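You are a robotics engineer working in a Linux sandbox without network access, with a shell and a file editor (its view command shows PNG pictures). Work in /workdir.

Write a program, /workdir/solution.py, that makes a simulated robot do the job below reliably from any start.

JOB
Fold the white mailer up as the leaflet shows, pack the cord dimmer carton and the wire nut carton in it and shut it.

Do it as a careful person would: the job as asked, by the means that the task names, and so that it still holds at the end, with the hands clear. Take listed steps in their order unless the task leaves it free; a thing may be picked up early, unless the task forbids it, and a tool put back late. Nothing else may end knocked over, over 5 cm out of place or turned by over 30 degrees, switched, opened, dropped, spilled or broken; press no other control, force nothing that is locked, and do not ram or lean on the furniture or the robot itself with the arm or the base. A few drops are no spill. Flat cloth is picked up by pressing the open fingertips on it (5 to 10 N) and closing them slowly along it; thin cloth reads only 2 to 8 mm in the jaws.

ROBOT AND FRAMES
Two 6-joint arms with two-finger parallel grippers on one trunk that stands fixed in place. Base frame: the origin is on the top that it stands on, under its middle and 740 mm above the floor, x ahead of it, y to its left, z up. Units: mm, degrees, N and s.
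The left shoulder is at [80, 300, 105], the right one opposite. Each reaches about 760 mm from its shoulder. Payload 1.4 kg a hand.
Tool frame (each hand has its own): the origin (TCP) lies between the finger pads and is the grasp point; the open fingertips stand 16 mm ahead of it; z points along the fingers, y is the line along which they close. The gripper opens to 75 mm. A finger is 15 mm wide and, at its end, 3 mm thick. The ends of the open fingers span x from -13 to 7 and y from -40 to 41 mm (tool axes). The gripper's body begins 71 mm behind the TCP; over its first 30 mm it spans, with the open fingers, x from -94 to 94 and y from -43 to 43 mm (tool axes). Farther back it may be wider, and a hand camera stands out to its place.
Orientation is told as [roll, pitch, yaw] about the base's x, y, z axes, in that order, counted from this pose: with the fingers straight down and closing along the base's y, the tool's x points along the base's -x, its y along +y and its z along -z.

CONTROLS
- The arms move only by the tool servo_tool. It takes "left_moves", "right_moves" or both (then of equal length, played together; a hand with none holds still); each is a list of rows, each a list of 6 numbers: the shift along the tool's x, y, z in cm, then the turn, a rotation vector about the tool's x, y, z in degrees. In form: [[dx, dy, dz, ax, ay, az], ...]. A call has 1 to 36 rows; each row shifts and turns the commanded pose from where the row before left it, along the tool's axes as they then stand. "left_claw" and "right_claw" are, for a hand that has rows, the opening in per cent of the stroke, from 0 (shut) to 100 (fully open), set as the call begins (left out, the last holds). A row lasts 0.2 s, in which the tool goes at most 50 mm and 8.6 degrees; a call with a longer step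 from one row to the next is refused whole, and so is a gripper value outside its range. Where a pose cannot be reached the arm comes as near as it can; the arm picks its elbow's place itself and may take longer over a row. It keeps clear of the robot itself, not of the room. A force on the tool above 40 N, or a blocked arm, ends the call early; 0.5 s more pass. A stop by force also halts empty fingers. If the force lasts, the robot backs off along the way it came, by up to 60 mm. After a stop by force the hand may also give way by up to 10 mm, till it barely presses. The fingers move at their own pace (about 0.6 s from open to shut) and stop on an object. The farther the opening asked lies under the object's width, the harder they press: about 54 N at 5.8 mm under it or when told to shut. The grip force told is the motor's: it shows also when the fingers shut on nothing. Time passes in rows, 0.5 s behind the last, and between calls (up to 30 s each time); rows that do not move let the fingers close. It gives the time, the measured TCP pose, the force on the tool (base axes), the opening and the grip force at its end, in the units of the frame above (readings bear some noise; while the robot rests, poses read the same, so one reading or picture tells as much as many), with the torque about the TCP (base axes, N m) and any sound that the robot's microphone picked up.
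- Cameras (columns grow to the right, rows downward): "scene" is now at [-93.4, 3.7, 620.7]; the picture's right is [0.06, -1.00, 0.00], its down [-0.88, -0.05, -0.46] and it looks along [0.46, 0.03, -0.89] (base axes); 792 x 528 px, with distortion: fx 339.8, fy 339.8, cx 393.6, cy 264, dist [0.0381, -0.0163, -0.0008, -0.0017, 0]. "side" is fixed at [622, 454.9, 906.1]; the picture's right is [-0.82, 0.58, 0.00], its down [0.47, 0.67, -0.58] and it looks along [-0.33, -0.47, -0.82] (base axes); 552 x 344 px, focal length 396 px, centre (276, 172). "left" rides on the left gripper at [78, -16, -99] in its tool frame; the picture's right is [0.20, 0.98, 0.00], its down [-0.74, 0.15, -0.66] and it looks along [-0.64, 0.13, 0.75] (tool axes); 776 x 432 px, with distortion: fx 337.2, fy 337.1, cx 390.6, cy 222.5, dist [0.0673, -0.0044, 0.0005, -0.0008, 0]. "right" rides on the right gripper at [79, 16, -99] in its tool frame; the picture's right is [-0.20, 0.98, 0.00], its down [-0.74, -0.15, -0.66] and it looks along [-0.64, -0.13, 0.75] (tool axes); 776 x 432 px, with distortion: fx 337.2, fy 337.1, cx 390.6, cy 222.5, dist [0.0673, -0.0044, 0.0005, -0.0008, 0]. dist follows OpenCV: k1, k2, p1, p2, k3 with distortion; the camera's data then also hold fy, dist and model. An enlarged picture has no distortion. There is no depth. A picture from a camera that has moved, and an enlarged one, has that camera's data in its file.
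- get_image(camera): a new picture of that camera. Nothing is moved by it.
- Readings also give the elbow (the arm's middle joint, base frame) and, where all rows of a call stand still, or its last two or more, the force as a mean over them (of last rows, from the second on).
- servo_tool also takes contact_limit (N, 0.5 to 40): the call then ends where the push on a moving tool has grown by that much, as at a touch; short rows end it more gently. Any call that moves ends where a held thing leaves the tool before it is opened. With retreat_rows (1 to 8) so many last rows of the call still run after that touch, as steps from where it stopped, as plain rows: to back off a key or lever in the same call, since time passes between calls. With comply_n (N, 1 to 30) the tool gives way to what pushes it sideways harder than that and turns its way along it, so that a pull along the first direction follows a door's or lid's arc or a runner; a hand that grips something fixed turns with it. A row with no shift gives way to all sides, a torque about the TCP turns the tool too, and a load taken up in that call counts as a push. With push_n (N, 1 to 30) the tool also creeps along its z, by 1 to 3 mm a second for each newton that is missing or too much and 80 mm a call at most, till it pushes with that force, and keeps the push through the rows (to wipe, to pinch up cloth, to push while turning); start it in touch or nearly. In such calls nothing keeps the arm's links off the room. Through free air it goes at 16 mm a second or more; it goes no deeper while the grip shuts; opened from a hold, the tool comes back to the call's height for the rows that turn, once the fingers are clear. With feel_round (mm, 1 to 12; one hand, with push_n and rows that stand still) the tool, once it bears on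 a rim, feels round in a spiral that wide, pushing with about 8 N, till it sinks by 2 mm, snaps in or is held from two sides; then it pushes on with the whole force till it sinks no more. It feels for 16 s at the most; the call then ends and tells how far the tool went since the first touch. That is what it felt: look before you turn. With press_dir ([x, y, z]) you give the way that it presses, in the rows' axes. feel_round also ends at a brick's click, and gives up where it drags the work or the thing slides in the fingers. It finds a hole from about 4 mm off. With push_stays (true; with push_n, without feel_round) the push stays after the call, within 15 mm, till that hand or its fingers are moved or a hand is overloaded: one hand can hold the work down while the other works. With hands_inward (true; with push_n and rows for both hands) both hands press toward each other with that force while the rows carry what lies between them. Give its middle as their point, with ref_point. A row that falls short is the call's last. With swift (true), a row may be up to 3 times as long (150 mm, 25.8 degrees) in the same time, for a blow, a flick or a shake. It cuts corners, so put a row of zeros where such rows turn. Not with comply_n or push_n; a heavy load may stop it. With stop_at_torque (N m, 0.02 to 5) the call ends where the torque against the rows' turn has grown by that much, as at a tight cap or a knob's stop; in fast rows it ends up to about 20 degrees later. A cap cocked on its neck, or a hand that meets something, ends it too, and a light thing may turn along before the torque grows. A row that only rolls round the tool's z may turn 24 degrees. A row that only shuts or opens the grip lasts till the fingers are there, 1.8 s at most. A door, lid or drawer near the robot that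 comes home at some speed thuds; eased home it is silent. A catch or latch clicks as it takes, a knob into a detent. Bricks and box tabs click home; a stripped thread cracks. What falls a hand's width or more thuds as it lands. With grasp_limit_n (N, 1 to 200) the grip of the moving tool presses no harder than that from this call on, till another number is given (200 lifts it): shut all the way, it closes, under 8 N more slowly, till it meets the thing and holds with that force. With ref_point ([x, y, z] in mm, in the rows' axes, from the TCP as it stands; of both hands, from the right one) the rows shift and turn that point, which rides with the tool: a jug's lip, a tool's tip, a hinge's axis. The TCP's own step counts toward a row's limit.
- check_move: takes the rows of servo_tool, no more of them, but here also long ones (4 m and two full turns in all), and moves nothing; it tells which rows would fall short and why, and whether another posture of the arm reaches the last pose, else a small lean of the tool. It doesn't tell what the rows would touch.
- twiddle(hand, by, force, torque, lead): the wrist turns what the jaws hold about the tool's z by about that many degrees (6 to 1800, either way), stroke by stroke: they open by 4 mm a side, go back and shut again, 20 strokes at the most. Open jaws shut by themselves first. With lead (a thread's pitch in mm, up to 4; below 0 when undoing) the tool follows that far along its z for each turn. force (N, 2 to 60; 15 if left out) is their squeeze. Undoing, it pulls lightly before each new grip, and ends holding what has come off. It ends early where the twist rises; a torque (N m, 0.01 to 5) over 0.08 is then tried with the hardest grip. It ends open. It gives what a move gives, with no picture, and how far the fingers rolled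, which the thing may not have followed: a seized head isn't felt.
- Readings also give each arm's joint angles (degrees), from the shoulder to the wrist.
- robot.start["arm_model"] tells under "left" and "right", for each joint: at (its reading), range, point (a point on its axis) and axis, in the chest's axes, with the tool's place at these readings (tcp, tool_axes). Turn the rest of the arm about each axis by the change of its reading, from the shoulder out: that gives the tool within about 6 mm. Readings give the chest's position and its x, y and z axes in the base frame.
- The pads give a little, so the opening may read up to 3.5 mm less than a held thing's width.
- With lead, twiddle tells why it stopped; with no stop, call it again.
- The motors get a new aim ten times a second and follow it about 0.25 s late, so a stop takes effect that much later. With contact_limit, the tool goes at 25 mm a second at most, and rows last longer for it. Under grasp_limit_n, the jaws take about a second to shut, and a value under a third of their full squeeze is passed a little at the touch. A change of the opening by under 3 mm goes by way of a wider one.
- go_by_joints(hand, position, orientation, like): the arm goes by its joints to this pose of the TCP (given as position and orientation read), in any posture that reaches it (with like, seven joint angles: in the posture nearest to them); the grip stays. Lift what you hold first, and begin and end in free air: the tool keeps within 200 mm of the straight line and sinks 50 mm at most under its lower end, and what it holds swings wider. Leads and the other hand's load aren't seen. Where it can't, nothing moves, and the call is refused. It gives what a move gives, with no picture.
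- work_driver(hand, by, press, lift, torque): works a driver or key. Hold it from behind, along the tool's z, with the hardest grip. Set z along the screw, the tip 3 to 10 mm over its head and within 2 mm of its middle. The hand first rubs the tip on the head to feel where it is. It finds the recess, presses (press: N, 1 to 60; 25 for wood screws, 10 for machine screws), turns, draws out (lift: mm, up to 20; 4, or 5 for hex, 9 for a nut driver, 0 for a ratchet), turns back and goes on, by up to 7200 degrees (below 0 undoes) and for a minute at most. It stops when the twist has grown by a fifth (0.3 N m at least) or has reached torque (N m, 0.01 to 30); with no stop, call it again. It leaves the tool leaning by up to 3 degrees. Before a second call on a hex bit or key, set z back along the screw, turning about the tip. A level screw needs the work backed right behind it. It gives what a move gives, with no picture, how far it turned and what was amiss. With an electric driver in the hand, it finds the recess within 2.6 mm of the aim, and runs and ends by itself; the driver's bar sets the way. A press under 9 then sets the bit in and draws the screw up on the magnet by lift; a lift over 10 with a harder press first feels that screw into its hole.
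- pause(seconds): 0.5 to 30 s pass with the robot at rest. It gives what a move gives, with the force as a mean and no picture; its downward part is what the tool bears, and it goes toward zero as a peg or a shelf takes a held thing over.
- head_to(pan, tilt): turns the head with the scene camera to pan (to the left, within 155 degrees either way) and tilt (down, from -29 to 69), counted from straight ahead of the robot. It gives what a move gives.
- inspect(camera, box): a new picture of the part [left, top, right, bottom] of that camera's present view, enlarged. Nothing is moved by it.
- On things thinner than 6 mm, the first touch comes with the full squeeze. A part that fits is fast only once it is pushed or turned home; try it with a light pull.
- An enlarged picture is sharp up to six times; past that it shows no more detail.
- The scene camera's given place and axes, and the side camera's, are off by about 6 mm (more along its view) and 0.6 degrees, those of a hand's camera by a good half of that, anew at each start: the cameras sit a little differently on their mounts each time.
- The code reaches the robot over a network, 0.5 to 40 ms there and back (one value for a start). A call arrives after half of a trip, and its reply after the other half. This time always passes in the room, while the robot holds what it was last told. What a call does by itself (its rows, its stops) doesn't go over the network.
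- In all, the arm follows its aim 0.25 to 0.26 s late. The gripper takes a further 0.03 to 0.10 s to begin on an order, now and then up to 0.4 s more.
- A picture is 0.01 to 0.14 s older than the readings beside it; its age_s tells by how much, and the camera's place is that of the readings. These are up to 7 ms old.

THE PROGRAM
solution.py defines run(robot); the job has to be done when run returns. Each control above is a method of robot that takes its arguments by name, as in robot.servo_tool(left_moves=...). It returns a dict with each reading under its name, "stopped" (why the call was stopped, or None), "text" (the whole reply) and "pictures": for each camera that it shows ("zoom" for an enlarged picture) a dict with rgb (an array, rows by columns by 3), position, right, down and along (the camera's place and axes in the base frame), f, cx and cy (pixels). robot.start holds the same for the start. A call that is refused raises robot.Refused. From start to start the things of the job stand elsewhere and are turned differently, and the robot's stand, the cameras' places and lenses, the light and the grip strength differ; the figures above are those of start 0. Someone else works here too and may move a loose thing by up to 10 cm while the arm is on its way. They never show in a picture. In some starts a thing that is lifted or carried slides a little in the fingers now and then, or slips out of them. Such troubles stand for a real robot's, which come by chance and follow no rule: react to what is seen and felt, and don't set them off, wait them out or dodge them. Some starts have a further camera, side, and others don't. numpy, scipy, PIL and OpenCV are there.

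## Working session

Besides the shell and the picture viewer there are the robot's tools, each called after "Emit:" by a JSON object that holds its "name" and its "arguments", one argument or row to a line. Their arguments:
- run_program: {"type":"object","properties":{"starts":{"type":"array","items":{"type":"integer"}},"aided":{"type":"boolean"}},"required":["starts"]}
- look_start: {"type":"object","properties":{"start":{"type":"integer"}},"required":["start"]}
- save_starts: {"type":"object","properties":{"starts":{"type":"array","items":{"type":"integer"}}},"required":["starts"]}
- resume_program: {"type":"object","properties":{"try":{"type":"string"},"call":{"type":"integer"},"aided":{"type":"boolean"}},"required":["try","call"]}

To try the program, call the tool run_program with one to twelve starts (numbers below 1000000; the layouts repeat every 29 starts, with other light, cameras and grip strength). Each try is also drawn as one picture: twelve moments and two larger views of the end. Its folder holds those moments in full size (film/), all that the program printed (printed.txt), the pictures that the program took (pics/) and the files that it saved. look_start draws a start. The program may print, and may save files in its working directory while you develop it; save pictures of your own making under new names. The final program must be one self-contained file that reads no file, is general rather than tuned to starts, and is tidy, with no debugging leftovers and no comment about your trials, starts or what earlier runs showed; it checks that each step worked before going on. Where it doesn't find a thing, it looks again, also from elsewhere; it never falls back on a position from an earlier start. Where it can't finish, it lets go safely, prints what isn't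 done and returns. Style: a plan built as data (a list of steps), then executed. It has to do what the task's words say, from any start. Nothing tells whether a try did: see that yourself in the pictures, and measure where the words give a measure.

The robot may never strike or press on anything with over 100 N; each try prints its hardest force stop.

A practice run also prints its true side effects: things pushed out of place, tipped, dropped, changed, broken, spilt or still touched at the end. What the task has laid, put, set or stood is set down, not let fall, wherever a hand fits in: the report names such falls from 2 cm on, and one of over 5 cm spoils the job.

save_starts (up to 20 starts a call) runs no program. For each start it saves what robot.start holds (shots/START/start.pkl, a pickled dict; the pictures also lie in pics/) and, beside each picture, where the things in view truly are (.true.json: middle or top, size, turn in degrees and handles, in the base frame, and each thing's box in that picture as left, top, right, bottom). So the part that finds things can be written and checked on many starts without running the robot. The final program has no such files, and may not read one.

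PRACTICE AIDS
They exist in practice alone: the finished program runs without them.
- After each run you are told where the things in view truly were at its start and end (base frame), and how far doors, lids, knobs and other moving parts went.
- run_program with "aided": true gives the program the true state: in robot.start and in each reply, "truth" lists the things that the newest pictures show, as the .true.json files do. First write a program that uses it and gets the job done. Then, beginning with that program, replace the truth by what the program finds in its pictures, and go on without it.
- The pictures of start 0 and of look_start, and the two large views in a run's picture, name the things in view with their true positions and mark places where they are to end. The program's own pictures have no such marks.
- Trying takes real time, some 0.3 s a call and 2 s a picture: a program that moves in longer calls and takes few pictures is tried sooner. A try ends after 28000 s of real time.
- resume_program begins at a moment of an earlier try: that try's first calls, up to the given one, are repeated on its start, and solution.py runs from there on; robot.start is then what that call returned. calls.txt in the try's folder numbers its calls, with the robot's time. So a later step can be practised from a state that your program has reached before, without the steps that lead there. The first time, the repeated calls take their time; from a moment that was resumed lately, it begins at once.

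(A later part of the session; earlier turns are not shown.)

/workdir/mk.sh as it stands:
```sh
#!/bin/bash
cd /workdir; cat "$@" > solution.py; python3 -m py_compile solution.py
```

```bash
cd /workdir && cat src/f_job.py src/i_shut.py src/j_plan.py
```

```text
# ---------------------------------------------------------------- the robot at its work

Carton = namedtuple('Carton', 'colour size level')
CARTONS = {'cord dimmer carton': Carton('blue', (110, 50, 18), 3), 'wire nut carton': Carton('red', (75, 48, 18), 21)}
HALF_TURN = flat(0, 0, 180)
MAP_CENTRE, MAP_SPAN, MAP_STEP = np.array([150, 0, 0]), 750, 5


def map_cells(points):
    """The columns and rows of these points in the map of the table."""
    return np.round((np.asarray(points)[..., :2] - MAP_CENTRE[:2] + MAP_SPAN) / MAP_STEP).astype('i4')


class Job(Rig):
    """The robot, with what it knows of the mailer, the cartons and the free table top."""

    def __init__(self, robot):
        super().__init__(robot)
        self.calibration = Calibration(self.arm)
        self.box, self.angles = flat(250, 50, 0), Counter()
        self.seen, self.bare = np.zeros((2,) + (2 * MAP_SPAN // MAP_STEP + 1,) * 2, bool)
        self.wide, self.cartons = None, {}
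        self.table_edge, self.home = None, None

    def on(self, hand, T):
        """A pose for the left hand at the turned box, or its mirror image for the right one, in the base frame."""
        return self.box @ HALF_TURN @ sided(hand, T)

    def route(self, hand, T):
        """A way through free air, where need be by way of a parking pose."""
        arm = self.arm[hand]
        routes = [[self.goal(hand)] + [parked(hand, swung) for swung in by] + [T] for by in ((), (0,), (45,))]
        routes = [sum(map(arm.between, stops, stops[1:]), stops[:1]) for stops in routes]
        return max(routes, key=lambda route: min(arm.clearance(route), 0))[1:]

    def clears_box(self, path):
        """Whether an open hand on this path keeps clear of the parts of the mailer that stand up."""
        points = each(placed_panels(self.box, self.angles)[RIMS[0]], RIMS[1])
        points = np.insert(points[points[:, 2] > 10], 3, 1, axis=1).T
        return all(((planes @ inv(T) @ points).max(0) > 8).all() for T in path for planes in HAND_HULLS)

    def reach(self, targets, widths=None, **options):
        self.play({hand: self.route(hand, T) for hand, T in targets.items()}, widths, **options)
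        for hand in targets:
            if np.greater(gap(read_pose(self.reply, hand), self.aim[hand]), (4, 1.2)).any():
                self.anchor(hand)

    def park(self, swung=0):
        targets = {h: parked(h, swung) for h in SIDE if gap(self.goal(h), parked(h, swung))[0] > 15}
        try:
            self.reach(targets)
        except Trouble:
            for hand, T in targets.items():
                self.anchor(hand, T)

    def withdraw(self):
        """Lets go of whatever is held and takes the hands away from the work."""
        for hand in SIDE:
            T = self.now(hand)
            if T[2, 3] < 140:
                with suppress(Trouble):
                    self.go(hand, T, width=max(self.width(hand) + 8, 26), grasp_limit_n=200)
                    ways = [backed(T, 70), raised(backed(T, 35), 40), raised(T, 60), backed(T, 35)]
                    self.go(hand, next((way for way in ways if self.can_follow(hand, line(T, way, 15))), T), mm=15)
        self.park()

    def view(self, camera='scene', points=None):
        """A new picture; one of the scene is enlarged on the points, if any are given."""
        if points is None:
            picture = self.robot.get_image(camera=camera)['pictures'][camera]
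        else:
            uv, size = self.wide.project(points), np.array(self.wide.rgb.shape[1::-1])
            half = min((np.ptp(uv, axis=0) / size).max() + 0.05, 0.98) * size / 2
            middle = np.clip((uv.min(0) + uv.max(0)) / 2, half, size - half)
            box = np.r_[middle - half, middle + half].astype(int).tolist()
            picture = self.robot.inspect(camera=camera, box=box)['pictures']['zoom']
        view = View(picture, self.reply, camera)
        view.pose = self.calibration.camera(*view.sight)
        if camera == 'scene' and points is None:
            self.wide = view
        return view

    def map_table(self, view):
        self.seen |= view.from_above(view.free, MAP_CENTRE, MAP_SPAN, MAP_STEP) > 0.5
        self.bare |= view.from_above(view.bare(), MAP_CENTRE, MAP_SPAN, MAP_STEP) > 0.5

    def table_top(self):
        """The cells of the map that lie within the table's outline."""
        bare = cv2.morphologyEx(self.bare.astype('u1'), cv2.MORPH_OPEN, np.ones((5, 5)))
        return cv2.fillConvexPoly(np.zeros_like(bare), cv2.convexHull(cv2.findNonZero(bare)), 1)

    def close_view(self):
        return self.view(points=np.vstack([apply(self.box, points) for points, _ in card_faces(self.angles)]))

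    def measure(self, view, expected):
        """Fits the mailer's pose and creases to the picture; tells whether it is well seen."""
        def state(x):
            return view.pose, box @ flat(*x[:3]), Counter({**angles, **{c: angles[c] + d for c, d in zip(free, x[3:])}})

        angles, fits = Counter({**self.angles, **expected}), []
        box = shift_onto_edges(view, self.box, angles, 120, 6, range(-28, 29, 4), below=70, every=3)
        box = shift_onto_edges(view, box, angles, 8, 2, range(-3, 4), below=70)
        for wall in ('back', 'front'):
            if angles[wall] and wall not in expected:
                angles[wall] = fold_onto_edges(view, box, angles, wall, angles[wall] - 10, angles[wall] + 10)
        change = {crease: angle - self.angles[crease] for crease, angle in expected.items()}
        for share in (1, 0.5, 0):
            fit = Counter({**angles, **{crease: self.angles[crease] + share * d for crease, d in change.items()}})
            for crease, d in change.items():
                span = 12 + abs(d) * min(share, 1 - share)
                fit[crease] = fold_onto_edges(view, box, fit, crease, fit[crease] - span, fit[crease] + span)
            fits.append(fit)
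        angles = max(fits, key=lambda fit: edge_match(view, box, fit, 2)[0])
        free = [crease for crease in PANELS if crease in expected or angles[crease]]
        spread = [6 if crease in (*expected, 'front', 'back') else 0.6 for crease in free]
        x, _, on_edge = trace(view, state, [5, 5, 2] + spread, (3, 2.5, 2.5))
        seen = on_edge.sum() > 0.5 * len(on_edge) + 20
        self.box, self.angles = state(x)[1], state(x)[2] if seen else self.angles
        return seen

    def look(self, expected=()):
        """Finds how the mailer lies and how far its creases are folded, given those that are expected to have changed."""
        expected, last = dict(expected), self.box
        for swung in (0, 0, 45, 45):
            before = self.box
            if self.measure(self.close_view(), expected) and gap(before, self.box)[0] < 30:
                return
            if gap(before, self.box)[0] < 30 or swung:
                self.park(45)
                self.box = shift_onto_edges(self.view(), last, {**self.angles, **expected}, 160, 8, range(0, 360, 6), every=4)
        self.box = last
        raise Trouble('the mailer is not seen')

    def confirm(self):
        """Makes sure, just before touching it, that the mailer still lies where it was seen."""
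        view = self.close_view()
        found = shift_onto_edges(view, self.box, self.angles, 120, 6, range(-28, 29, 4), every=4)
        found = shift_onto_edges(view, found, self.angles, 8, 2, range(-3, 4))
        here, there = (edge_match(view, box, self.angles, 3)[0] for box in (self.box, found))
        if np.greater(gap(self.box, found), (6, 2.5)).any() and there > here + 25:
            raise Trouble('the mailer was moved')

    def spot(self, view, name, guess, radius):
        """The pose of a carton near `guess`, if the picture shows it there."""
        colour, (length, width, height), _ = CARTONS[name]
        likeness, faces = view.tinted(colour), carton_faces(length, width, height)
        _, place = search(view, likeness, faces, guess, range(0, 360, 15), radius, 4, 12)
        fits = [search(view, likeness, faces, T, range(-12, 13, 2), 6, 1.5, 12)
                for T in (place, place @ flat(0, 0.2 * width, 180))]
        stripe = block(np.linspace(-0.4, 0.4, 9) * length, [-0.4 * width], [height])
        whiteness = [sample(view.rgb.min(2), view.project(apply(T, stripe))[None]).mean() for _, T in fits]
        return fits[np.argmax(whiteness)][1] if max(fits[0][0], fits[1][0]) > 0.1 else None

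    def find_carton(self, name):
        """Where a carton was left; else looks for it from the head, with the arms here and there, then from the hands."""
        if name in self.cartons:
            return self.cartons.pop(name)
        for swung in (0, 45):
            self.park(swung)
            place = self.spot(self.view(), name, flat(*MAP_CENTRE[:2], 0), 720)
            if place is not None:
                return place
        for hand, swung in itertools.product(SIDE, (25, 50, 0, 75)):
            T = sided(hand, turn((60, 300, 0), Z, swung) @ placed((280, 300, 150), leaning(180, 15, 240)))
            self.reach({hand: T}, {hand: 75})
            view = self.view(hand)
            self.map_table(view)
            place = self.spot(view, name, level(T), 300)
            if place is not None:
                return place
        raise Trouble('the %s is not seen' % name)


# ---------------------------------------------------------------- packing

def packed(job, name):
    """Whether the carton's colour is seen in the box."""
    colour, (length, width, height), under = CARTONS[name]
    view, inside = job.close_view(), apply(job.box, block(range(-46, 47), range(-76, 77), [under + height]))
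    return sample(view.tinted(colour), view.project(inside)[None]).sum() > 0.3 * length * width


def fetch(job, name):
    """Brings a carton beside the box in a straight grip. One that cannot be taken so is first set down there."""
    for _ in range(3):
        hand, grip, straight = take(job, name, job.find_carton(name))
        way = straight and carrying_way(job, hand, [job.on(hand, tool((-12, 250, 5), Y))], 25)
        if way:
            job.play({hand: way}, strict=True)
            return hand
        set_down(job, name, hand, grip, [job.on(hand, flat(-12, 235, yaw)) for yaw in (90, 60, 120, 30, 150, 0)])
    raise Trouble('the %s cannot be taken straight' % name)


def pack(job, name):
    """Lifts a carton over the side wall and sets it down inside."""
    if packed(job, name):
        return
    hand, height = fetch(job, name), CARTONS[name].level
    inside, over, beside, low = (job.on(hand, tool(point, Y)) for point in (
        (-2, 0, height + 5), (-12, 0, 87), (-12, 250, 87), (-12, 250, 30)))
    try:
        job.confirm()
        job.go(hand, beside, over, raised(inside, 45 - height), strict=True)
        job.lower(hand, raised(inside, -1))
    except Trouble:
        if job.width(hand) > 30:
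            job.go(hand, *([over, beside] if gap(job.now(hand), low)[0] > 80 else []), low, raised(low, -26))
        raise
    job.grip(hand, job.width(hand) + 6)
    job.go(hand, raised(inside, 45 - height), over, beside)
    job.park()
    job.look()
    if not packed(job, name):
        raise Trouble('the %s is not seen in the box' % name)


# ---------------------------------------------------------------- the lid

@contextmanager
def wall_held(job, hand, approach, width):
    """Holds the box down by a side wall with the other hand, while this one begins at `approach`."""
    def at(y, z):
        return job.on(other, placed((0, y, z), leaning(90, 35, 180), (1.5, 1.5, 16)))

    other = OTHER[hand]
    job.reach({other: at(111, 95), hand: approach}, {other: 0, hand: width})
    job.confirm()
    job.steer({other: line(job.goal(other), at(84, 71))}, (1, 1, 0), rows=2, rounds=2)
    job.go(other, raised(job.goal(other), -7), job.arm[other].loaded(at(84, 66), -24 * Z))
    if gap(job.now(other), at(84, 66))[0] > 15:
        raise Trouble('the finger slipped off the side wall')
    yield
    job.go(other, at(84, 66), at(111, 95))


def crease_wings(job):
    """Folds both wings as far as a pinch allows, each hand holding the lid for the other."""
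    def wing(hand, angle):
        F = panel('left wing', {'back': job.angles['back'], 'left wing': angle})
        return job.on(hand, F @ pointing((-172.5, -105, 1.5), toward(237), toward(327)))

    first = {h: wing(h, job.angles[h + ' wing']) for h in SIDE}
    job.reach({h: backed(T, 45) for h, T in first.items()}, dict.fromkeys(SIDE, 36))
    job.confirm()
    job.go_both(first)
    job.play({h: [T] * 3 for h, T in first.items()}, dict.fromkeys(SIDE, 0))
    job.play({h: [wing(h, a) for a in np.linspace(job.angles[h + ' wing'], 45, 8)] for h in SIDE})
    for hand in SIDE:
        job.play({hand: [wing(hand, a) for a in np.linspace(52, 107, 9)]})
        job.wait(6)
        job.play({hand: [wing(hand, a) for a in np.linspace(100, 45, 9)]})
    job.go_both({h: wing(h, 52) for h in SIDE})
    job.play({h: [wing(h, 52)] * 2 for h in SIDE}, dict.fromkeys(SIDE, 30))
    job.go_both({h: backed(wing(h, 52), 50) for h in SIDE})


def squeeze_wing(job, hand):
    """Squeezes a wing flat against the lid for a moment, so that it springs back to square."""
    def astride(y):
        return job.on(hand, panel('back', job.angles) @ pointing((-172.5, -y, 1.5), toward(252), toward(342)))

    with wall_held(job, hand, astride(135), 75):
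        job.go(hand, astride(50), mm=10)
        job.grip(hand, 0)
        job.go(hand, astride(135), width=min(job.width(hand) + 17, 75), mm=10)


def fold_flap(job):
    """Bends the lid's crease once and folds the flap only so far that it stays springy and holds the lid."""
    def at(lid, flap):
        F = panel('flap', {'back': job.angles['back'], 'lid': lid, 'flap': flap})
        return job.on('left', F @ pointing((-245.6, -48, 1.5), toward(240), toward(330)))

    first = at(job.angles['lid'], job.angles['flap'])
    with wall_held(job, 'left', backed(first, 50), 44):
        job.go('left', first)
        pinch(job, 'left', 'flap')
        knots = (15, 3), (30, 8), (28, 28), (18, 50), (8, 70), (3, 85), (5, 60), (9, 42)
        job.go('left', *[at(*knot) for knot in knots], deg=6)
        release(job, 'left', 30, 50)


def open_lid(job):
    """Hooks a fingertip under the flap from the side and bends the lid back, so that it stands up again."""
    def at(lid, flap, under=0, out=0):
        F = panel('flap', {'back': job.angles['back'], 'lid': lid, 'flap': flap})
        return job.on('left', placed(apply(F, (-245.6, -72.7 - out, 3 + under)), leaning(90, 52, 240), (7, 0, -4)))

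    now = job.angles['lid'], job.angles['flap']
    with wall_held(job, 'left', at(*now, 14, 45), 0):
        job.go('left', at(*now, 14), *[at(*knot) for knot in np.linspace(now, (-45, now[1] - 20), 12)], mm=12)
        job.wait(8)
        job.go('left', *[at(*knot) for knot in np.linspace((-40, now[1] - 20), (20, now[1]), 6)], at(20, now[1], 0, 45))


# The lid's angle, the flap's angle and the tool's lean, with the back wall drawn against its stop.
CURL = ((6, 50, 27), (14, 66, 22), (23, 86, 20), (32, 101, 17), (41, 109, 17))
TUCK = ((48, 112, 17), (55, 110, 17), (62, 105, 17))
DRAWN = 91


def shut_lid(job):
    """Draws the lid down by its flap, tucks the flap in behind the front wall and presses the lid home."""
    def on_flap(lid, flap, tilt, back=DRAWN, along=38, off=0):
        F = panel('flap', {'back': back, 'lid': lid, 'flap': flap})
        return job.on('left', placed(apply(F, (-213.6 - along, -35, -off)), leaning(180, tilt, 90), (1, -25, 16)))

    def on_lid(lid, tilt, width=62):
        F = panel('lid', {'back': DRAWN, 'lid': lid})
        return job.on('left', placed(apply(F, (-168.5, -35, 0)), leaning(180, tilt, 90), (1, width / 2, 16)))

    if job.angles['lid'] > 25:
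        open_lid(job)
        job.park()
        job.look({'lid': 10, 'flap': 40})
    now = job.angles['lid'], job.angles['flap']
    behind, touch = on_flap(*now, 35, job.angles['back'], 42, 16), on_flap(*now, 32, job.angles['back'], 40)
    curl = [touch] + [on_flap(*knot) for knot in CURL]
    with wall_held(job, 'left', pose(-100 * job.box[:3, 1]) @ behind, 50):
        job.go('left', behind, touch)
        if job.steer({'left': [T for A, B in zip(curl, curl[1:]) for T in line(A, B, 6)]}, rows=3) > 4:
            raise Trouble('the lid catches')
        lead = pose(0.9 * (job.goal('left') - curl[-1])[:3, 3])
        job.go('left', *[lead @ on_flap(lid, flap + job.angles['front'] - 86, tilt) for lid, flap, tilt in TUCK], mm=8)
        job.go('left', on_lid(72, 12, 50), on_lid(79, 6, 50), mm=6)
        job.go('left', on_lid(90, -5), width=62, mm=6)
        job.go('left', job.arm['left'].loaded(on_lid(90, -5), -13 * Z, (1, 31, 16)))
        job.wait(10)
        job.go('left', on_lid(90, -5), raised(on_lid(90, -5), 25), mm=5)
        job.go('left', raised(on_lid(90, 10), 60))


def press_lid(job):
    """Presses the lid down once more if it stands proud."""
    if job.angles['lid'] > 88.5:
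        return
    T = job.on('left', poking((-30, 0, 65), Z, leaning(120, 20, 150)))
    job.reach({'left': raised(T, 65)}, {'left': 0})
    job.confirm()
    job.go('left', raised(T, 30), T, job.arm['left'].loaded(T, -13 * Z), mm=8)
    job.wait(10)
    job.go('left', T, raised(T, 65), mm=12)


# ---------------------------------------------------------------- the plan

# `creases` tells for each crease that the step changes its expected angle and the least one that will do.
Step = namedtuple('Step', 'what action arguments creases', defaults=((), {}))
PLAN = [
    Step('find the flat mailer', find_blank),
    Step('check the arms against the cameras', calibrate, (5,)),
    Step('survey the table', survey),
    *[Step('make room by the ' + name, clear_away, (name,)) for name in CARTONS],
    Step('draw the blank between the hands', draw_blank),
    Step('check the arms at the place of work', calibrate, (12,)),
    Step('break the crease of the front wall', break_front_edge, (), {'front': (5, 2)}),
    Step('raise the front wall and the back wall', raise_walls, (), {'front': (67, 50), 'back': (67, 55)}),
    Step('turn the box round', turn_box, (), {'front': (67, 50), 'back': (67, 55)}),
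    Step('stand the front wall upright', stand_front_wall, (),
         {'front': (89, 83), 'left front ear': (-20, -45), 'right front ear': (-20, -45)}),
    *[Step('fold the %s %s ear in' % (hand, wall), action, (hand,), {'%s %s ear' % (hand, wall): (87, 81)})
      for hand in SIDE for wall, action in (('back', fold_back_ear), ('front', fold_front_ear))],
    *[Step('roll the %s side wall in' % hand, roll_side, (hand,),
           {'back': (84, 78), hand + ' outer': (90, 82), hand + ' top': (91, 75), hand + ' inner': (88, 75)}) for hand in SIDE],
    *[Step('pack the ' + name, pack, (name,)) for name in CARTONS],
    Step('crease the wings of the lid', crease_wings, (), {'left wing': (60, 45), 'right wing': (60, 45)}),
    *[Step('fold the %s wing square' % hand, squeeze_wing, (hand,), {hand + ' wing': (92, 85)}) for hand in SIDE],
    Step('fold the flap', fold_flap, (), {'lid': (5, -5), 'flap': (40, 25)}),
    Step('shut the lid', shut_lid, (), {'back': (91, 80), 'lid': (91, 72), 'flap': (88, 60)}),
    Step('press the lid home', press_lid, (), {'lid': (91, 85)})]
ATTEMPTS = 5


def perform(job, step):
    """Does one step and sees that it worked; after a trouble it lets go, looks again and begins it anew."""
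    expected = {crease: angle for crease, (angle, _) in step.creases.items()}
    for attempt in range(1, ATTEMPTS + 1):
        try:
            bring_back(job)
            step.action(job, *step.arguments)
            if step.creases:
                job.park()
                job.look(expected)
            for crease, (_, least) in step.creases.items():
                if job.angles[crease] < least:
                    raise Trouble('the %s stands at only %.0f degrees' % (crease, job.angles[crease]))
            return
        except (Trouble, job.robot.Refused) as trouble:
            job.withdraw()
            if attempt == ATTEMPTS:
                raise Stuck(trouble)
            print('%s: %s; trying again' % (step.what, trouble))
            job.look(expected)


def run(robot):
    job = Job(robot)
    for number, step in enumerate(PLAN):
        try:
            perform(job, step)
        except (Stuck, Trouble, robot.Refused) as trouble:
            print('Stopped: %s.\nNot done: %s.' % (trouble, '; '.join(s.what for s in PLAN[number:])))
            return
    print('The mailer is folded, packed and shut.')
```

```bash
cd /workdir && cat src/a_geom.py src/b_rig.py src/c_card.py
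```

```text
import itertools
import re
from collections import Counter, namedtuple
from contextlib import contextmanager, suppress
from functools import cached_property

import cv2
import numpy as np
from scipy.optimize import least_squares
from scipy.spatial import ConvexHull
from scipy.spatial.distance import cdist
from scipy.spatial.transform import Rotation


class Trouble(Exception):
    """A step did not go as it should."""


class Stuck(Exception):
    """The job cannot go on."""


# ---------------------------------------------------------------- poses

X, Y, Z = np.eye(3)


def unit(v):
    v = np.asarray(v, float)
    return v / np.linalg.norm(v)


def pose(p=(0, 0, 0), R=np.eye(3)):
    T = np.eye(4)
    T[:3, :3], T[:3, 3] = R, p
    return T


def rot(axis, degrees):
    return cv2.Rodrigues(unit(axis) * np.radians(degrees))[0]


def turn(point, axis, degrees):
    """The turn about a line."""
    R = rot(axis, degrees)
    return pose(np.asarray(point, float) - R @ point, R)


def twist(x):
    return pose(x[:3], cv2.Rodrigues(np.radians(x[3:6]))[0])


def untwist(T):
    return np.r_[T[:3, 3], np.degrees(cv2.Rodrigues(T[:3, :3])[0][:, 0])]


def flat(x, y, yaw):
    return pose((x, y, 0), rot(Z, yaw))


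def yaw_of(T):
    return np.degrees(np.arctan2(T[1, 0], T[0, 0]))


def inv(T):
    return pose(-T[:3, :3].T @ T[:3, 3], T[:3, :3].T)


def apply(T, points):
    return np.asarray(points, float) @ T[:3, :3].T + T[:3, 3]


def gap(A, B):
    """Millimetres and degrees between two poses."""
    d = untwist(inv(A) @ B)
    return np.linalg.norm(d[:3]), np.linalg.norm(d[3:])


def line(A, B, mm=30, deg=7):
    """Poses from A (left out) to B, at most mm and deg apart."""
    d, a = gap(A, B)
    n = max(1, int(np.ceil(max(d / mm, a / deg))))
    step = untwist(inv(A) @ B)
    return [A @ twist(step * (i + 1) / n) for i in range(n)]


def raised(T, dz):
    return pose((0, 0, dz)) @ T


def block(x, y, z):
    return np.array(list(itertools.product(x, y, z)), float)


def distance(points, a, b):
    """How near the points come to the stretch from a to b."""
    points, way = points - a, np.subtract(b, a)
    return np.linalg.norm(points - np.outer(np.clip(points @ way / (way @ way + 1e-9), 0, 1), way), axis=1).min()


# ---------------------------------------------------------------- arm kinematics

SIDE = {'left': 1, 'right': -1}
OTHER = {'left': 'right', 'right': 'left'}
LOW = np.array([-148, -88, 2, -88, 2, -118.])
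HIGH = np.array([173, 118, 175, 88, 178, 118.])
STIFFNESS = np.array([300, 400, 300, 14, 14, 8.5]) * 1000
SAG = np.array([0, 1.3, 0, 7, 5, 0]) / 1000
MAST = (0, 0, 0), (-160, 0, 540)
PLATE = np.array([35, 100, 3])
UPPER, FORE, FORE_BEND, WRIST, HAND_Z, HAND_X = 264.0, 252.25, 13.76, 74.0, 166.3, 44.0


def joints_for(hand, T):
    """The joint angles for a tool pose; the elbow's is below its range if the pose is too far."""
    s, R = SIDE[hand], T[:3, :3]
    wrist = T[:3, 3] - HAND_Z * R[:, 2] - HAND_X * R[:, 0] - [60, 300 * s, 105]
    swing = np.arctan2(wrist[1], wrist[0])
    out = np.array([np.cos(swing), np.sin(swing), 0])
    across = np.array([-out[1], out[0], 0])
    pitch = (np.arctan2(R[:, 2] @ out, R[2, 2]) + np.pi / 4) % (2 * np.pi) - np.pi / 4
    r, z = wrist @ out - 20 - WRIST * np.sin(pitch), wrist[2] - WRIST * np.cos(pitch)
    c = (r * r + z * z - UPPER ** 2 - FORE ** 2) / (2 * UPPER * FORE)
    bend = np.arccos(np.clip(c, -1, 1))
    shoulder = np.arctan2(r, z) - np.arctan2(FORE * np.sin(bend), UPPER + FORE * np.cos(bend))
    elbow = bend + np.radians(FORE_BEND)
    back = np.sin(pitch) * Z - np.cos(pitch) * out
    roll = np.arctan2(R[:, 1] @ back, -R[:, 0] @ back)
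    tilt = np.pi / 2 + s * np.arcsin(np.clip(R[:, 2] @ across, -1, 1))
    q = np.degrees([-s * swing, shoulder, elbow, pitch - shoulder - elbow, tilt, -s * roll])
    if abs(c) > 1:
        q[2] = -100
    return q


def links(hand, q):
    """The frames from the arm's foot to its tool."""
    s = SIDE[hand]
    frames = [pose((60, 300 * s, 105), rot(Z, -s * q[0]))]
    for p, axis, angle in (((20, 0, 0), Y, q[1]), ((0, 0, UPPER), Y, q[2] - FORE_BEND),
                           ((0, 0, FORE), Y, q[3] + FORE_BEND), ((0, 0, WRIST), X, -s * (q[4] - 90)),
                           ((0, 0, 0), Z, -s * q[5]), ((HAND_X, 0, HAND_Z), Z, 0)):
        frames.append(frames[-1] @ pose(p, rot(axis, angle)))
    return frames


def sag(q):
    """How far the hand's weight bends each joint beyond its reading."""
    upper, fore, pitch, tilt = np.radians([q[1], q[1] + q[2] - FORE_BEND, q[1:4].sum(), q[4] - 90])
    wrist = (WRIST + 76 * np.cos(tilt)) * np.sin(pitch)
    reach = UPPER * np.sin(upper) + FORE * np.sin(fore) + wrist
    return SAG * [0, reach, 0, wrist, 76 * np.sin(tilt) * np.cos(pitch), 0]


def read_pose(reply, hand):
    R = Rotation.from_euler('xyz', reply[hand + '_orientation'], degrees=True).as_matrix()
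    return pose(reply[hand + '_position'], R @ np.diag([-1., 1., -1.]))


def hand_parts(width):
    """The fingers, the gripper's body, the wrist and the camera as convex sets of points in the tool's frame."""
    outline = (7, 16, 2), (-4, 16, 2), (7, -60, 26), (-44, -59, 26), (-96, -58, 26)
    fingers = [np.array([(x, s * (width / 2 + y), z) for x, z, thick in outline for y in (0, thick)]) for s in (1, -1)]
    camera = np.array([(x, y, z) for x, z in ((0, -105), (62, -106), (86, -84), (107, -108), (81, -130)) for y in (-30, 30)])
    return fingers + [block((-96, -44, 7), (-45, 45), (-90, -62)), block((-75, -13), (-31, 31), (-195, -90)), camera]


HAND = np.vstack(hand_parts(75))
HAND_HULLS = [ConvexHull(part).equations for part in hand_parts(75)]


class Arm:
    """One arm, with what its readings are off by: in the joints, at the foot and at the camera."""

    def __init__(self, hand):
        self.hand, self.foot = hand, np.array([60, 300 * SIDE[hand], 0])
        self.errors = np.zeros((3, 6))

    def joints(self, T):
        q = joints_for(self.hand, inv(twist(self.errors[1])) @ T) - self.errors[0]
        return q - sag(q - sag(q))

    def at(self, q):
        return twist(self.errors[1]) @ links(self.hand, q + sag(q) + self.errors[0])[-1]

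    def margin(self, T):
        q = self.joints(T)
        return min((q - LOW).min(), (HIGH - q).min())

    def within(self, T):
        """T, or if it lies just beyond the joints' ranges, the nearest pose that does not."""
        if self.margin(T) > 0.5:
            return T
        near = self.at(least_squares(lambda q: untwist(inv(T) @ self.at(q)) * [3, 3, 3, 1, 1, 1],
                                     np.clip(self.joints(T), LOW + 1, HIGH - 1), bounds=(LOW + 0.5, HIGH - 0.5)).x)
        if np.greater(gap(T, near), (3, 8)).any():
            raise Trouble('a pose is out of the %s arm\'s reach' % self.hand)
        return near

    def room(self, T):
        """The least of the joints' margin and the hand's distance from its own arm, its base plate and the mast."""
        q, points = self.joints(T), apply(T, HAND)
        frames = links(self.hand, q)
        shoulder, elbow = (F[:3, 3] for F in frames[1:3])
        motor = apply(frames[3], [(-75, 0, 74)])
        plate = np.linalg.norm(np.maximum(abs(points - self.foot) - PLATE, 0), axis=1).min()
        return min((q - LOW).min(), (HIGH - q).min(), distance(points, self.foot, self.foot + 125 * Z) - 66, plate - 10,
                   distance(points, shoulder, elbow) - 45, distance(points, *MAST) - 50, distance(motor, *MAST) - 85)

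    def between(self, A, B):
        """Poses from A (left out) to B, joint by joint."""
        a, b = self.joints(A), self.joints(B)
        for n in itertools.count(max(1, int(abs(b - a).max() / 12))):
            path = [self.at(a + (b - a) * k / n) for k in range(n + 1)]
            if all(np.less(gap(P, Q), (42, 8)).all() for P, Q in zip(path, path[1:])):
                return path[1:]

    def along(self, A, B, bulge=0):
        """Poses from A (left out) to B that keep the hand's height and its lean, on a curve round the arm's foot."""
        path, (a, b) = self.between(A, B), (apply(T, TIP)[2] for T in (A, B))
        shares = np.linspace(0, 1, len(path) + 1)[1:]
        return [pose(unit((T[:3, 3] - self.foot) * [1, 1, 0]) * bulge * np.sin(np.pi * share))
                @ raised(T, a + (b - a) * share - apply(T, TIP)[2]) for share, T in zip(shares, path)]

    def clearance(self, path):
        """How well the hand keeps clear of the table and the robot on this path; below zero it does not."""
        low = [apply(T, HAND)[:, 2].min() for T in path]
        return min(min(low) - min(low[0] - 6, low[-1] - 6, 30), min(map(self.room, path)) + 10)

    def true(self, reading):
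        return self.at(joints_for(self.hand, reading))

    def reading(self, T):
        return links(self.hand, self.joints(T))[-1]

    def loaded(self, T, force, at=(1, 0, 16)):
        """Where to aim so that the soft joints rest at T while the tool's point `at` exerts this force."""
        q, point = self.joints(T), apply(T, at)
        slope = np.array([apply(self.at(q + 0.01 * e), at) - point for e in np.eye(6)]) / np.radians(0.01)
        return self.at(q + np.degrees(slope @ force / STIFFNESS))


# ---------------------------------------------------------------- driving the arms

TIP = (1, 0, 16)


def rows_through(aims):
    return [(untwist(inv(A) @ B) * [.1, .1, .1, 1, 1, 1]).tolist() for A, B in zip(aims, aims[1:])]


class Rig:
    """The robot, commanded in true poses."""

    def __init__(self, robot):
        self.robot, self.reply = robot, robot.start
        self.arm = {h: Arm(h) for h in SIDE}
        self.aim = {h: read_pose(self.reply, h) for h in SIDE}
        self.clicks = 0

    def now(self, hand):
        return self.arm[hand].true(read_pose(self.reply, hand))

    def goal(self, hand):
        return self.arm[hand].true(self.aim[hand])

    def width(self, hand):
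        return self.reply[hand + '_width']

    def can_follow(self, hand, path):
        """Asks the robot whether the arm would get along this path without meeting itself."""
        aims = [self.arm[hand].reading(T) for T in path[::-1 - len(path) // 36][::-1]]
        return (min(map(self.arm[hand].margin, path)) > 0.5
                and 'fall short' not in self.robot.check_move(**{hand + '_moves': rows_through([self.aim[hand]] + aims)})['text'])

    def play(self, paths, widths=None, strict=False, **options):
        """Runs one list of poses for each hand. Unless it is strict, the move goes on
        where card leaves the fingers, and once after a stop by force."""
        rows, stops = {}, 0
        for hand, path in paths.items():
            aims = [self.aim[hand]] + [self.arm[hand].reading(self.arm[hand].within(T)) for T in path]
            rows[hand] = [T for A, B in zip(aims, aims[1:]) for T in line(A, B, 49, 8.55)]
        while any(rows.values()):
            count, call = min(36, max(len(r) for r in rows.values())), dict(options)
            for hand, aims in rows.items():
                rows[hand] = aims = aims + (aims[-1:] or [self.aim[hand]]) * (count - len(aims))
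                call[hand + '_moves'] = rows_through([self.aim[hand]] + aims[:count])
                if widths and hand in widths:
                    call[hand + '_claw'] = float(np.clip(widths[hand] / 0.75, 0, 100))
            self.reply = self.robot.servo_tool(**call)
            options.pop('grasp_limit_n', None)
            stop, short = self.reply['stopped'], 'out of reach' in self.reply['text']
            if stop:
                rows = {hand: rows.get(hand, [self.aim[hand]] * count) for hand in SIDE}
            for hand, aims in rows.items():
                self.aim[hand] = read_pose(self.reply, hand) if stop or short else aims[count - 1]
            self.clicks += 'click' in self.reply['text']
            if short:
                raise Trouble('an arm fell short of its pose')
            if not stop:
                rows = {hand: aims[count:] for hand, aims in rows.items()}
                continue
            stops += 1
            if strict or stops > (3 if 'left the tool' in stop else 1):
                raise Trouble(stop)
            row = re.search(r'row (\d+)', stop)
            k = min(int(row[1]), count) - 1 if row else count - 1
            rows = {hand: line(self.aim[hand], aims[k], 10) + aims[k + 1:] for hand, aims in rows.items()}

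    def go(self, hand, *poses, width=None, mm=30, deg=7, **options):
        """Moves one hand straight through the poses."""
        path = [self.goal(hand)]
        for T in poses:
            path += line(path[-1], T, mm, deg)
        self.play({hand: path[1:]}, None if width is None else {hand: width}, **options)

    def lower(self, hand, T):
        """Goes down to T gently. A touch on the last few millimetres is as it should be."""
        try:
            self.go(hand, T, strict=True, contact_limit=20)
        except Trouble:
            if gap(self.now(hand), T)[0] > 7:
                raise

    def grip(self, hand, width, force=200, rows=3):
        self.play({hand: [self.goal(hand)] * rows}, {hand: width}, grasp_limit_n=force)

    def go_both(self, targets, widths=None, mm=30, deg=7):
        """Moves the hands straight to their poses, at the same time."""
        self.play({h: line(self.goal(h), T, mm, deg) for h, T in targets.items()}, widths)

    def travel(self, targets, widths=None):
        """Moves the hands through free air, joint by joint."""
        self.play({h: self.arm[h].between(self.goal(h), T) for h, T in targets.items()}, widths)

    def anchor(self, hand, goal=None):
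        """Tells the arm its aim (or a new goal) outright, so that no error of the steps before stays in it."""
        T = self.aim[hand] if goal is None else self.arm[hand].reading(goal)
        angles = Rotation.from_matrix(T[:3, :3] @ np.diag([-1., 1., -1.])).as_euler('xyz', degrees=True)
        self.reply = self.robot.go_by_joints(hand=hand, position=T[:3, 3].tolist(), orientation=angles.tolist(),
                                             like=np.ravel(self.reply[hand + '_joint angles']).tolist())
        self.aim[hand] = T

    def steer(self, paths, axes=(1, 1, 1), rows=4, rounds=3, most=30):
        """Follows the paths against a load: along `axes`, what the tips trail by is added to the aim."""
        lead = {h: np.zeros(3) for h in paths}
        count = max(len(p) for p in paths.values())
        for first in range(0, count + rounds * rows, rows):
            parts = {h: p[first:first + rows] or p[-1:] for h, p in paths.items()}
            self.play({h: [pose(lead[h]) @ T for T in part] for h, part in parts.items()})
            trail = {h: (apply(part[-1], TIP) - apply(self.now(h), TIP)) * axes for h, part in parts.items()}
            worst = max(np.linalg.norm(t) for t in trail.values())
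            if first + rows >= count and worst < 1.2:
                break
            for hand in paths:
                lead[hand] += trail[hand]
                lead[hand] *= min(1, most / (np.linalg.norm(lead[hand]) + 1e-9))
        return worst

    def wait(self, seconds):
        self.reply = self.robot.pause(seconds=seconds)


def tool(point, side, lean=(0, 0), at=TIP):
    """The tool pose that has its point `at` on `point`, its x toward `side`, and leans toward x and y."""
    z = -unit([np.tan(np.radians(lean[0])), np.tan(np.radians(lean[1])), 1])
    x = unit(np.asarray(side, float) - z * (z @ side))
    R = np.column_stack([x, np.cross(z, x), z])
    return pose(np.asarray(point, float) - R @ at, R)


def toward(azimuth):
    return np.array([np.cos(np.radians(azimuth)), np.sin(np.radians(azimuth)), 0])


def leaning(azimuth, tilt, spin):
    """The axes of a tool that stands with its x toward `spin` and is then leant toward `azimuth`."""
    return rot(toward(azimuth + 90), tilt) @ np.column_stack([toward(spin), toward(spin - 90), -Z])


def placed(point, R, at=TIP):
    return pose(np.asarray(point, float) - R @ at, R)


def pointing(point, back, side):
    """The tool with its tip on `point`, its wrist toward `back` and its x toward `side`."""
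    z = -unit(back)
    x = unit(np.asarray(side, float) - z * (z @ side))
    return placed(point, np.column_stack([x, np.cross(z, x), z]))


def poking(point, normal, R):
    """The shut tool with its tip against a face at `point`."""
    tip = np.array([(x, y, 16) for x in (-4, 7) for y in (-2, 2)]) @ R.T
    middle = tip.mean(0)
    return pose(point - middle + normal * ((middle - tip) @ normal).max(), R)


def backed(T, mm):
    return T @ pose((0, 0, -mm))


def sided(hand, T):
    """A pose of the left hand, or its mirror image for the right one."""
    mirror = np.diag([1., SIDE[hand], 1, 1])
    return mirror @ T @ mirror


def level(T):
    return flat(T[0, 3], T[1, 3], yaw_of(T))


def parked(hand, swung=0):
    """A pose in which the arm leaves the work in view; it can be swung outward about its foot."""
    return sided(hand, turn((60, 300, 0), Z, swung) @ placed((270, 300, 150), leaning(180, 30, 120)))


# ---------------------------------------------------------------- the mailer
# Its frame lies under the middle of its floor, x toward the front wall. Outlines are those of the flat blank.
# Left and right are as seen from before the front wall.

def both_halves(half):
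    return half + [(x, -y) for x, y in reversed(half)]


def mailer_panels():
    """For each panel: its parent, a point on its crease, the crease's axis and its outline."""
    panels = {
        'floor': (None, None, None, both_halves([(51.5, 88.3), (-51.5, 88.3)])),
        'front': ('floor', (51.5, 0), -Y, both_halves([(114.6, 85), (51.5, 85)])),
        'back': ('floor', (-51.5, 0), Y, both_halves([(-51.5, 85), (-114.5, 85)])),
        'lid': ('back', (-114.5, 0), Y, both_halves([(-114.5, 77), (-213.6, 77)])),
        'flap': ('lid', (-213.6, 0), Y, both_halves([(-213.6, 72.7), (-252, 72.7), (-266, 66.8), (-271.9, 53)]))}
    ear = [(112.8, 85), (111.3, 108.3), (97, 132.7), (54.5, 132.7), (54.5, 85)]
    for hand, s in SIDE.items():
        for name, parent, y, outline in (
                ('front ear', 'front', 85, ear),
                ('back ear', 'back', 85, [(-x, y) for x, y in reversed(ear)]),
                ('outer', 'floor', 88.3, [(53.4, 88.3), (53.4, 151.3), (-53.4, 151.3), (-53.4, 88.3)]),
                ('top', hand + ' outer', 151.3, [(49.4, 151.3), (49.4, 158), (-49.4, 158), (-49.4, 151.3)]),
                ('inner', hand + ' top', 158, [(49.4, 158), (46.3, 219.65), (-46.3, 219.65), (-49.4, 158)]),
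                ('wing', 'lid', 77, [(-116.7, 77), (-121.5, 94), (-131.1, 108), (-144.3, 120.6), (-160, 131.1),
                                     (-189.2, 131.1), (-208.5, 77)])):
            panels[hand + ' ' + name] = (parent, (0, -s * y), -s * X, [(a, -s * b) for a, b in outline])
    return panels


PANELS = mailer_panels()


def folded(angles):
    """For each panel, the pose that takes it from the flat blank to where these crease angles put it."""
    frames = {}
    for name, (parent, point, axis, _) in PANELS.items():
        frames[name] = frames[parent] if parent else np.eye(4)
        if angles.get(name):
            frames[name] = frames[name] @ turn((*point, 1.5), axis, angles[name])
    return frames


def placed_panels(box, angles):
    return box @ np.array(list(folded(angles).values()))


def lineage(name):
    """A panel and those that it hangs on."""
    return [name] + lineage(PANELS[name][0]) if name else []
```

```bash
cd /workdir && cat src/g_ready.py; ./mk.sh src/*.py; python3 -m pyflakes solution.py 2>&1 | head; grep -n -i -E "truth|debug|start [0-9]|run [0-9]|open\(|pickle|imwrite|save" solution.py
```

```text
# ---------------------------------------------------------------- getting ready

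WORK = flat(280, 0, 30)


def find_blank(job):
    for pan, tilt in ((0, 62), (35, 55), (-35, 55)):
        job.reply = job.robot.head_to(pan=pan, tilt=tilt)
        view = job.view()
        score, job.box = search(view, view.card(), card_faces({}), flat(250, 50, 0), range(0, 360, 6), 380, 6)
        if score > 0.4 and view.bare().mean() > 0.08:
            break
    else:
        raise Trouble('the flat mailer is not seen')
    if gap(job.box, WORK)[0] > 340 or gap(job.box, WORK)[1] > 100:
        raise Stuck('the mailer does not lie where both hands can work on it')
    if pan:
        job.reply = job.robot.head_to(pan=0, tilt=62)
    for hand in SIDE:
        job.anchor(hand)
    job.park(45)
    job.view()


def calibrate(job, count):
    """Takes pictures of the blank until `count` from each hand agree, and fits the robot's errors to them."""
    calibration = job.calibration
    job.park(45)
    calibration.blanks.append([*job.box[:2, 3], yaw_of(job.box)])
    if not calibration.add(job.close_view()):
        raise Trouble('the blank is not well seen')
    agree = calibration.solve()
    for hand in SIDE:
        kept, blank = len(calibration.sightings), flat(*calibration.blanks[-1])
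        for T in viewpoints(job.arm[hand], blank, count + 2 - agree[hand], len(calibration.blanks)):
            job.travel({hand: T})
            calibration.add(job.view(hand))
        job.park(45)
        job.box = blank
        job.look()
        if np.greater(gap(job.box, blank), (4, 1.2)).any():
            del calibration.sightings[kept:]
            raise Trouble('the mailer was moved')
        agree = calibration.solve()
    job.wide.pose = calibration.camera(*job.wide.sight)
    if min(agree[hand] for hand in SIDE) < 0.6 * count or not agree['scene']:
        raise Trouble('too few pictures agree')


def survey(job):
    """Maps the table top and chooses a place for the box where all of its floor is borne."""
    for swung in (45, 0):
        job.park(swung)
        job.map_table(job.view())
    column, row = map_cells((0, 0))
    job.table_edge = MAP_STEP * (job.table_top()[row, column:].sum() - 0.5)
    job.home = flat(min(job.table_edge - 58, 285), 0, 180)
    if job.home[0, 3] < 235:
        raise Trouble('the table is too narrow')


def least_under(distances, name, places):
    """For each place of a carton, the least of the map's distances under it."""
    length, width, _ = CARTONS[name].size
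    outline = block(np.linspace(-length, length, 5) / 2, np.linspace(-width, width, 3) / 2, [0])
    cells = np.clip(map_cells([apply(place, outline) for place in places]), 0, len(distances) - 1)
    return distances[cells[..., 1], cells[..., 0]].min(1)


def bare_room(job, name, place):
    """For each cell of the table's map, how far it is from the table's edge and from things other than this carton."""
    bare = cv2.medianBlur((job.bare | ~job.seen).astype('u1'), 5)
    cv2.circle(bare, map_cells(place[:3, 3]).tolist(), int(CARTONS[name].size[0] / 2 + 25) // MAP_STEP, 1, -1)
    for arm in job.arm.values():
        cv2.rectangle(bare, *map_cells([arm.foot - PLATE, arm.foot + PLATE]).tolist(), 0, -1)
    return cv2.distanceTransform(bare & job.table_top(), cv2.DIST_L2, 5) * MAP_STEP


def carton_grips(shift=0, skew=0, lean=0):
    """The two poses, against a carton, of a hand that holds it across its width."""
    return [flat(shift, 0, skew) @ tool((0, 0, 5), s * X, (lean, 0)) for s in (1, -1)]


def grip_room(arm, T):
    """The room that the hand has at this grip, above it and on its way to the box."""
    room = min(arm.room(T), arm.room(raised(T, 55)))
    way = arm.along(raised(T, 25), sided(arm.hand, tool((290, 260, 30), Y))) if room > 0 else []
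    return min([room] + [8 + arm.room(P) for P in way])


def choose_grip(job, hand, name, place):
    """The plainest grip that the arm can get to, if any, and whether it is straight: not askew, leaning or off the middle."""
    ways = itertools.product(np.linspace(-0.3, 0.3, 5) * CARTONS[name].size[0], (0, -30, 30), (0, -12, 12, -22, 22))
    for way in sorted(ways, key=lambda way: np.abs(way).sum()):
        for grip in sorted(carton_grips(*way), key=lambda grip: -grip_room(job.arm[hand], place @ grip)):
            T, above = place @ grip, raised(place @ grip, 55)
            down = line(above, raised(T, -2), 12)
            if job.arm[hand].room(T) > -15 and job.clears_box(down) and job.can_follow(hand, job.route(hand, above) + down):
                return grip, np.allclose(way, 0)
    return None, False


def draw_out(job, hand, name, place):
    """Draws a carton that lies too near the robot for any grip into the open, under a fingertip. Gives its new place."""
    arm, (length, width, height) = job.arm[hand], CARTONS[name].size
    ways = list(itertools.product((60, 100), range(0, 360, 20)))
    goals = [pose(mm * toward(azimuth)) @ place for mm, azimuth in ways]
    merits = [min(margin, 12) * 4 + min(25, max(grip_room(arm, goal @ grip) for grip in carton_grips()))
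              for goal, margin in zip(goals, least_under(bare_room(job, name, place), name, goals))]
    points = apply(place, block((15 - length / 2, length / 2 - 15), (15 - width / 2, width / 2 - 15), [height]))
    for k in np.argsort(merits)[::-1][:4]:
        mm, azimuth = ways[k]
        touches = [poking(point, Z, leaning(azimuth, tilt, spin))
                   for point in points for tilt in (20, 35) for spin in range(0, 360, 30)]
        for T in sorted(touches, key=arm.room, reverse=True)[:10]:
            path = line(T, pose(mm * toward(azimuth)) @ T, 15)
            if job.can_follow(hand, job.route(hand, raised(T, 40)) + [raised(P, -4) for P in [T] + path]):
                job.reach({hand: raised(T, 40)})
                job.go(hand, raised(T, 8), T, mm=16)
                job.go(hand, arm.loaded(T, -10 * Z), *[arm.loaded(P, 3 * toward(azimuth) - 10 * Z) for P in path])
                job.go(hand, path[-1], raised(path[-1], 40))
                return goals[k]
    raise Trouble('the arm cannot get at the %s' % name)


def take(job, name, place):
    """Grips a carton, after a look from close by. Gives the hand, its grip and whether that is straight."""
    hand = 'left' if place[1, 3] > 0 else 'right'
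    for _ in range(5):
        job.grip(hand, 75)
        grip, straight = choose_grip(job, hand, name, place)
        if grip is None:
            job.grip(hand, 0)
            place = draw_out(job, hand, name, place)
            continue
        job.reach({hand: raised(place @ grip, 55)})
        seen = job.spot(job.view(hand), name, place, 130)
        if seen is None:
            raise Trouble('the %s is gone' % name)
        seen = min(seen, seen @ HALF_TURN, key=lambda T: gap(place, T)[1])
        there, place = np.less(gap(place, seen), (20, 15)).all(), seen
        if there and job.can_follow(hand, [raised(place @ grip, z) for z in (35, 25, 12, 0)]):
            job.go(hand, raised(place @ grip, 35), raised(place @ grip, 22), mm=20)
            job.lower(hand, place @ grip)
            job.grip(hand, 0, 22)
            if -5 < job.width(hand) - CARTONS[name].size[1] < (5 if straight else 22):
                return hand, grip, straight
            break
    raise Trouble('the %s is not in the fingers' % name)


def carrying_way(job, hand, goals, height):
    """A way at this height to the first of the goals that the arm can get to, or None."""
    arm, lifted = job.arm[hand], raised(job.goal(hand), height)
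    ways = ([lifted] + arm.along(lifted, raised(T, height), bulge) for T in goals if arm.room(T) > 5 for bulge in (0, 50, 100))
    return next((way for way in ways if min(map(arm.room, way)) > -15 and job.clears_box(way[1:])
                 and job.can_follow(hand, way + [raised(way[-1], -height)])), None)


def set_down(job, name, hand, grip, spots):
    """Carries the held carton to the first of the spots that the arm can get to, and lets go of it there."""
    way = carrying_way(job, hand, (spot @ K @ grip for spot in spots for K in (np.eye(4), HALF_TURN)), 16)
    if way is None:
        raise Trouble('there is no free place for the %s' % name)
    goal = raised(way[-1], -16)
    job.play({hand: way}, strict=True)
    job.lower(hand, raised(goal, -1))
    job.grip(hand, job.width(hand) + 14)
    job.go(hand, raised(goal, 55))
    job.cartons[name] = level(goal @ inv(grip))


def needed_room(job):
    """For each cell of the table's map, how far it is from where the blank or a hand will pass."""
    free = np.ones(job.seen.shape, 'u1')
    for K in [job.box] + line(job.box, WORK, 15, 4):
        for points, _ in card_faces({}):
            cv2.fillConvexPoly(free, map_cells(apply(K, points)), 0)
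    for x in (job.home[0, 3], 310):
        cv2.circle(free, map_cells((x, 0)).tolist(), 230 // MAP_STEP, 0, -1)
    cv2.fillConvexPoly(free, cv2.convexHull(map_cells(apply(job.home, block((-45, 30), (-275, 275), [0])))), 0)
    return cv2.distanceTransform(free, cv2.DIST_L2, 5) * MAP_STEP


def free_places(job, arm, name, place):
    """Places for a carton that are out of the way and from which it can be taken again, the best first."""
    spots = np.array([flat(x, y * SIDE[arm.hand], yaw)
                      for x, y, yaw in itertools.product(range(-30, 330, 10), range(120, 560, 10), range(0, 180, 15))])
    margins = least_under(np.minimum(bare_room(job, name, place), needed_room(job)), name, spots)
    merits = np.minimum(margins, 30) - np.linalg.norm(spots[:, :3, 3] - place[:3, 3], axis=1) / 40
    return (spots[k] for k in np.argsort(-merits)
            if margins[k] > 6 and any(grip_room(arm, spots[k] @ grip) > 12 for grip in carton_grips()))


def clear_away(job, name):
    """Moves a carton aside if it lies in the way of the folding."""
    place = job.find_carton(name)
    if least_under(needed_room(job), name, [place]) > 12:
        job.cartons[name] = place
        return
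    spots = free_places(job, job.arm['left' if place[1, 3] > 0 else 'right'], name, place)
    hand, grip, _ = take(job, name, place)
    set_down(job, name, hand, grip, itertools.islice(spots, 150))


def press_points(job, path):
    """For both hands, a pose on the blank that has room all along its path."""
    stages, options = path[::max(1, len(path) // 3)] + path[-1:], {}
    for hand, arm in job.arm.items():
        options[hand] = []
        for point, spin in itertools.product(((0, 118), (0, 180), (82, 108), (85, 55), (-85, 108), (-85, 55), (-170, 55)),
                                             range(0, 360, 30)):
            T = sided(hand, tool((*point, 3), toward(spin)))
            room = min(arm.room(P) for P in [K @ T for K in stages] + [raised(K @ T, 50) for K in (path[0], path[-1])])
            if room > 0 and (path[-1] @ T)[0, 3] < min(job.table_edge - 15, 345):
                options[hand].append((min(room, 25) - abs(spin - 180) / 40 - abs(point[0]) / 40, T))
    pairs = [(a + b, {'left': A, 'right': B}) for (a, A), (b, B) in itertools.product(*options.values())
             if cdist(apply(A, HAND), apply(B, HAND)).min() > 100 and gap(A, B)[0] > 200]
    if not pairs:
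        raise Trouble('the hands cannot both reach the blank')
    return max(pairs, key=lambda pair: pair[0])[1]


def draw_blank(job):
    """Draws the blank under both hands' fingertips to where it is folded."""
    for _ in range(3):
        job.look()
        if np.less(gap(job.box, WORK), (14, 5)).all():
            return
        path = [job.box] + line(job.box, WORK, 12, 3)
        holds = press_points(job, path)
        job.reach({h: raised(job.box @ T, 50) for h, T in holds.items()}, {h: 30 for h in SIDE})
        job.confirm()
        job.go_both({h: raised(job.box @ T, 8) for h, T in holds.items()})
        job.go_both({h: raised(job.box @ T, -3.5) for h, T in holds.items()}, mm=6)
        sink = {h: np.clip(3.5 + (16 - job.reply[h + '_ft_force'][2]) / 4, 1.5, 6) for h in SIDE}
        job.steer({h: [raised(K @ T, -sink[h]) for K in path] for h, T in holds.items()}, (1, 1, 0))
        job.go_both({h: raised(WORK @ T, -sink[h]) for h, T in holds.items()})
        job.go_both({h: raised(WORK @ T, 50) for h, T in holds.items()})
        job.box = WORK
        job.park(45)
    raise Trouble('the blank does not follow the fingers')
python3.13: No module named pyflakes
```

```bash
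cd /workdir && cp solution.py bak/solution_091.py
```

```text
(no output)
```

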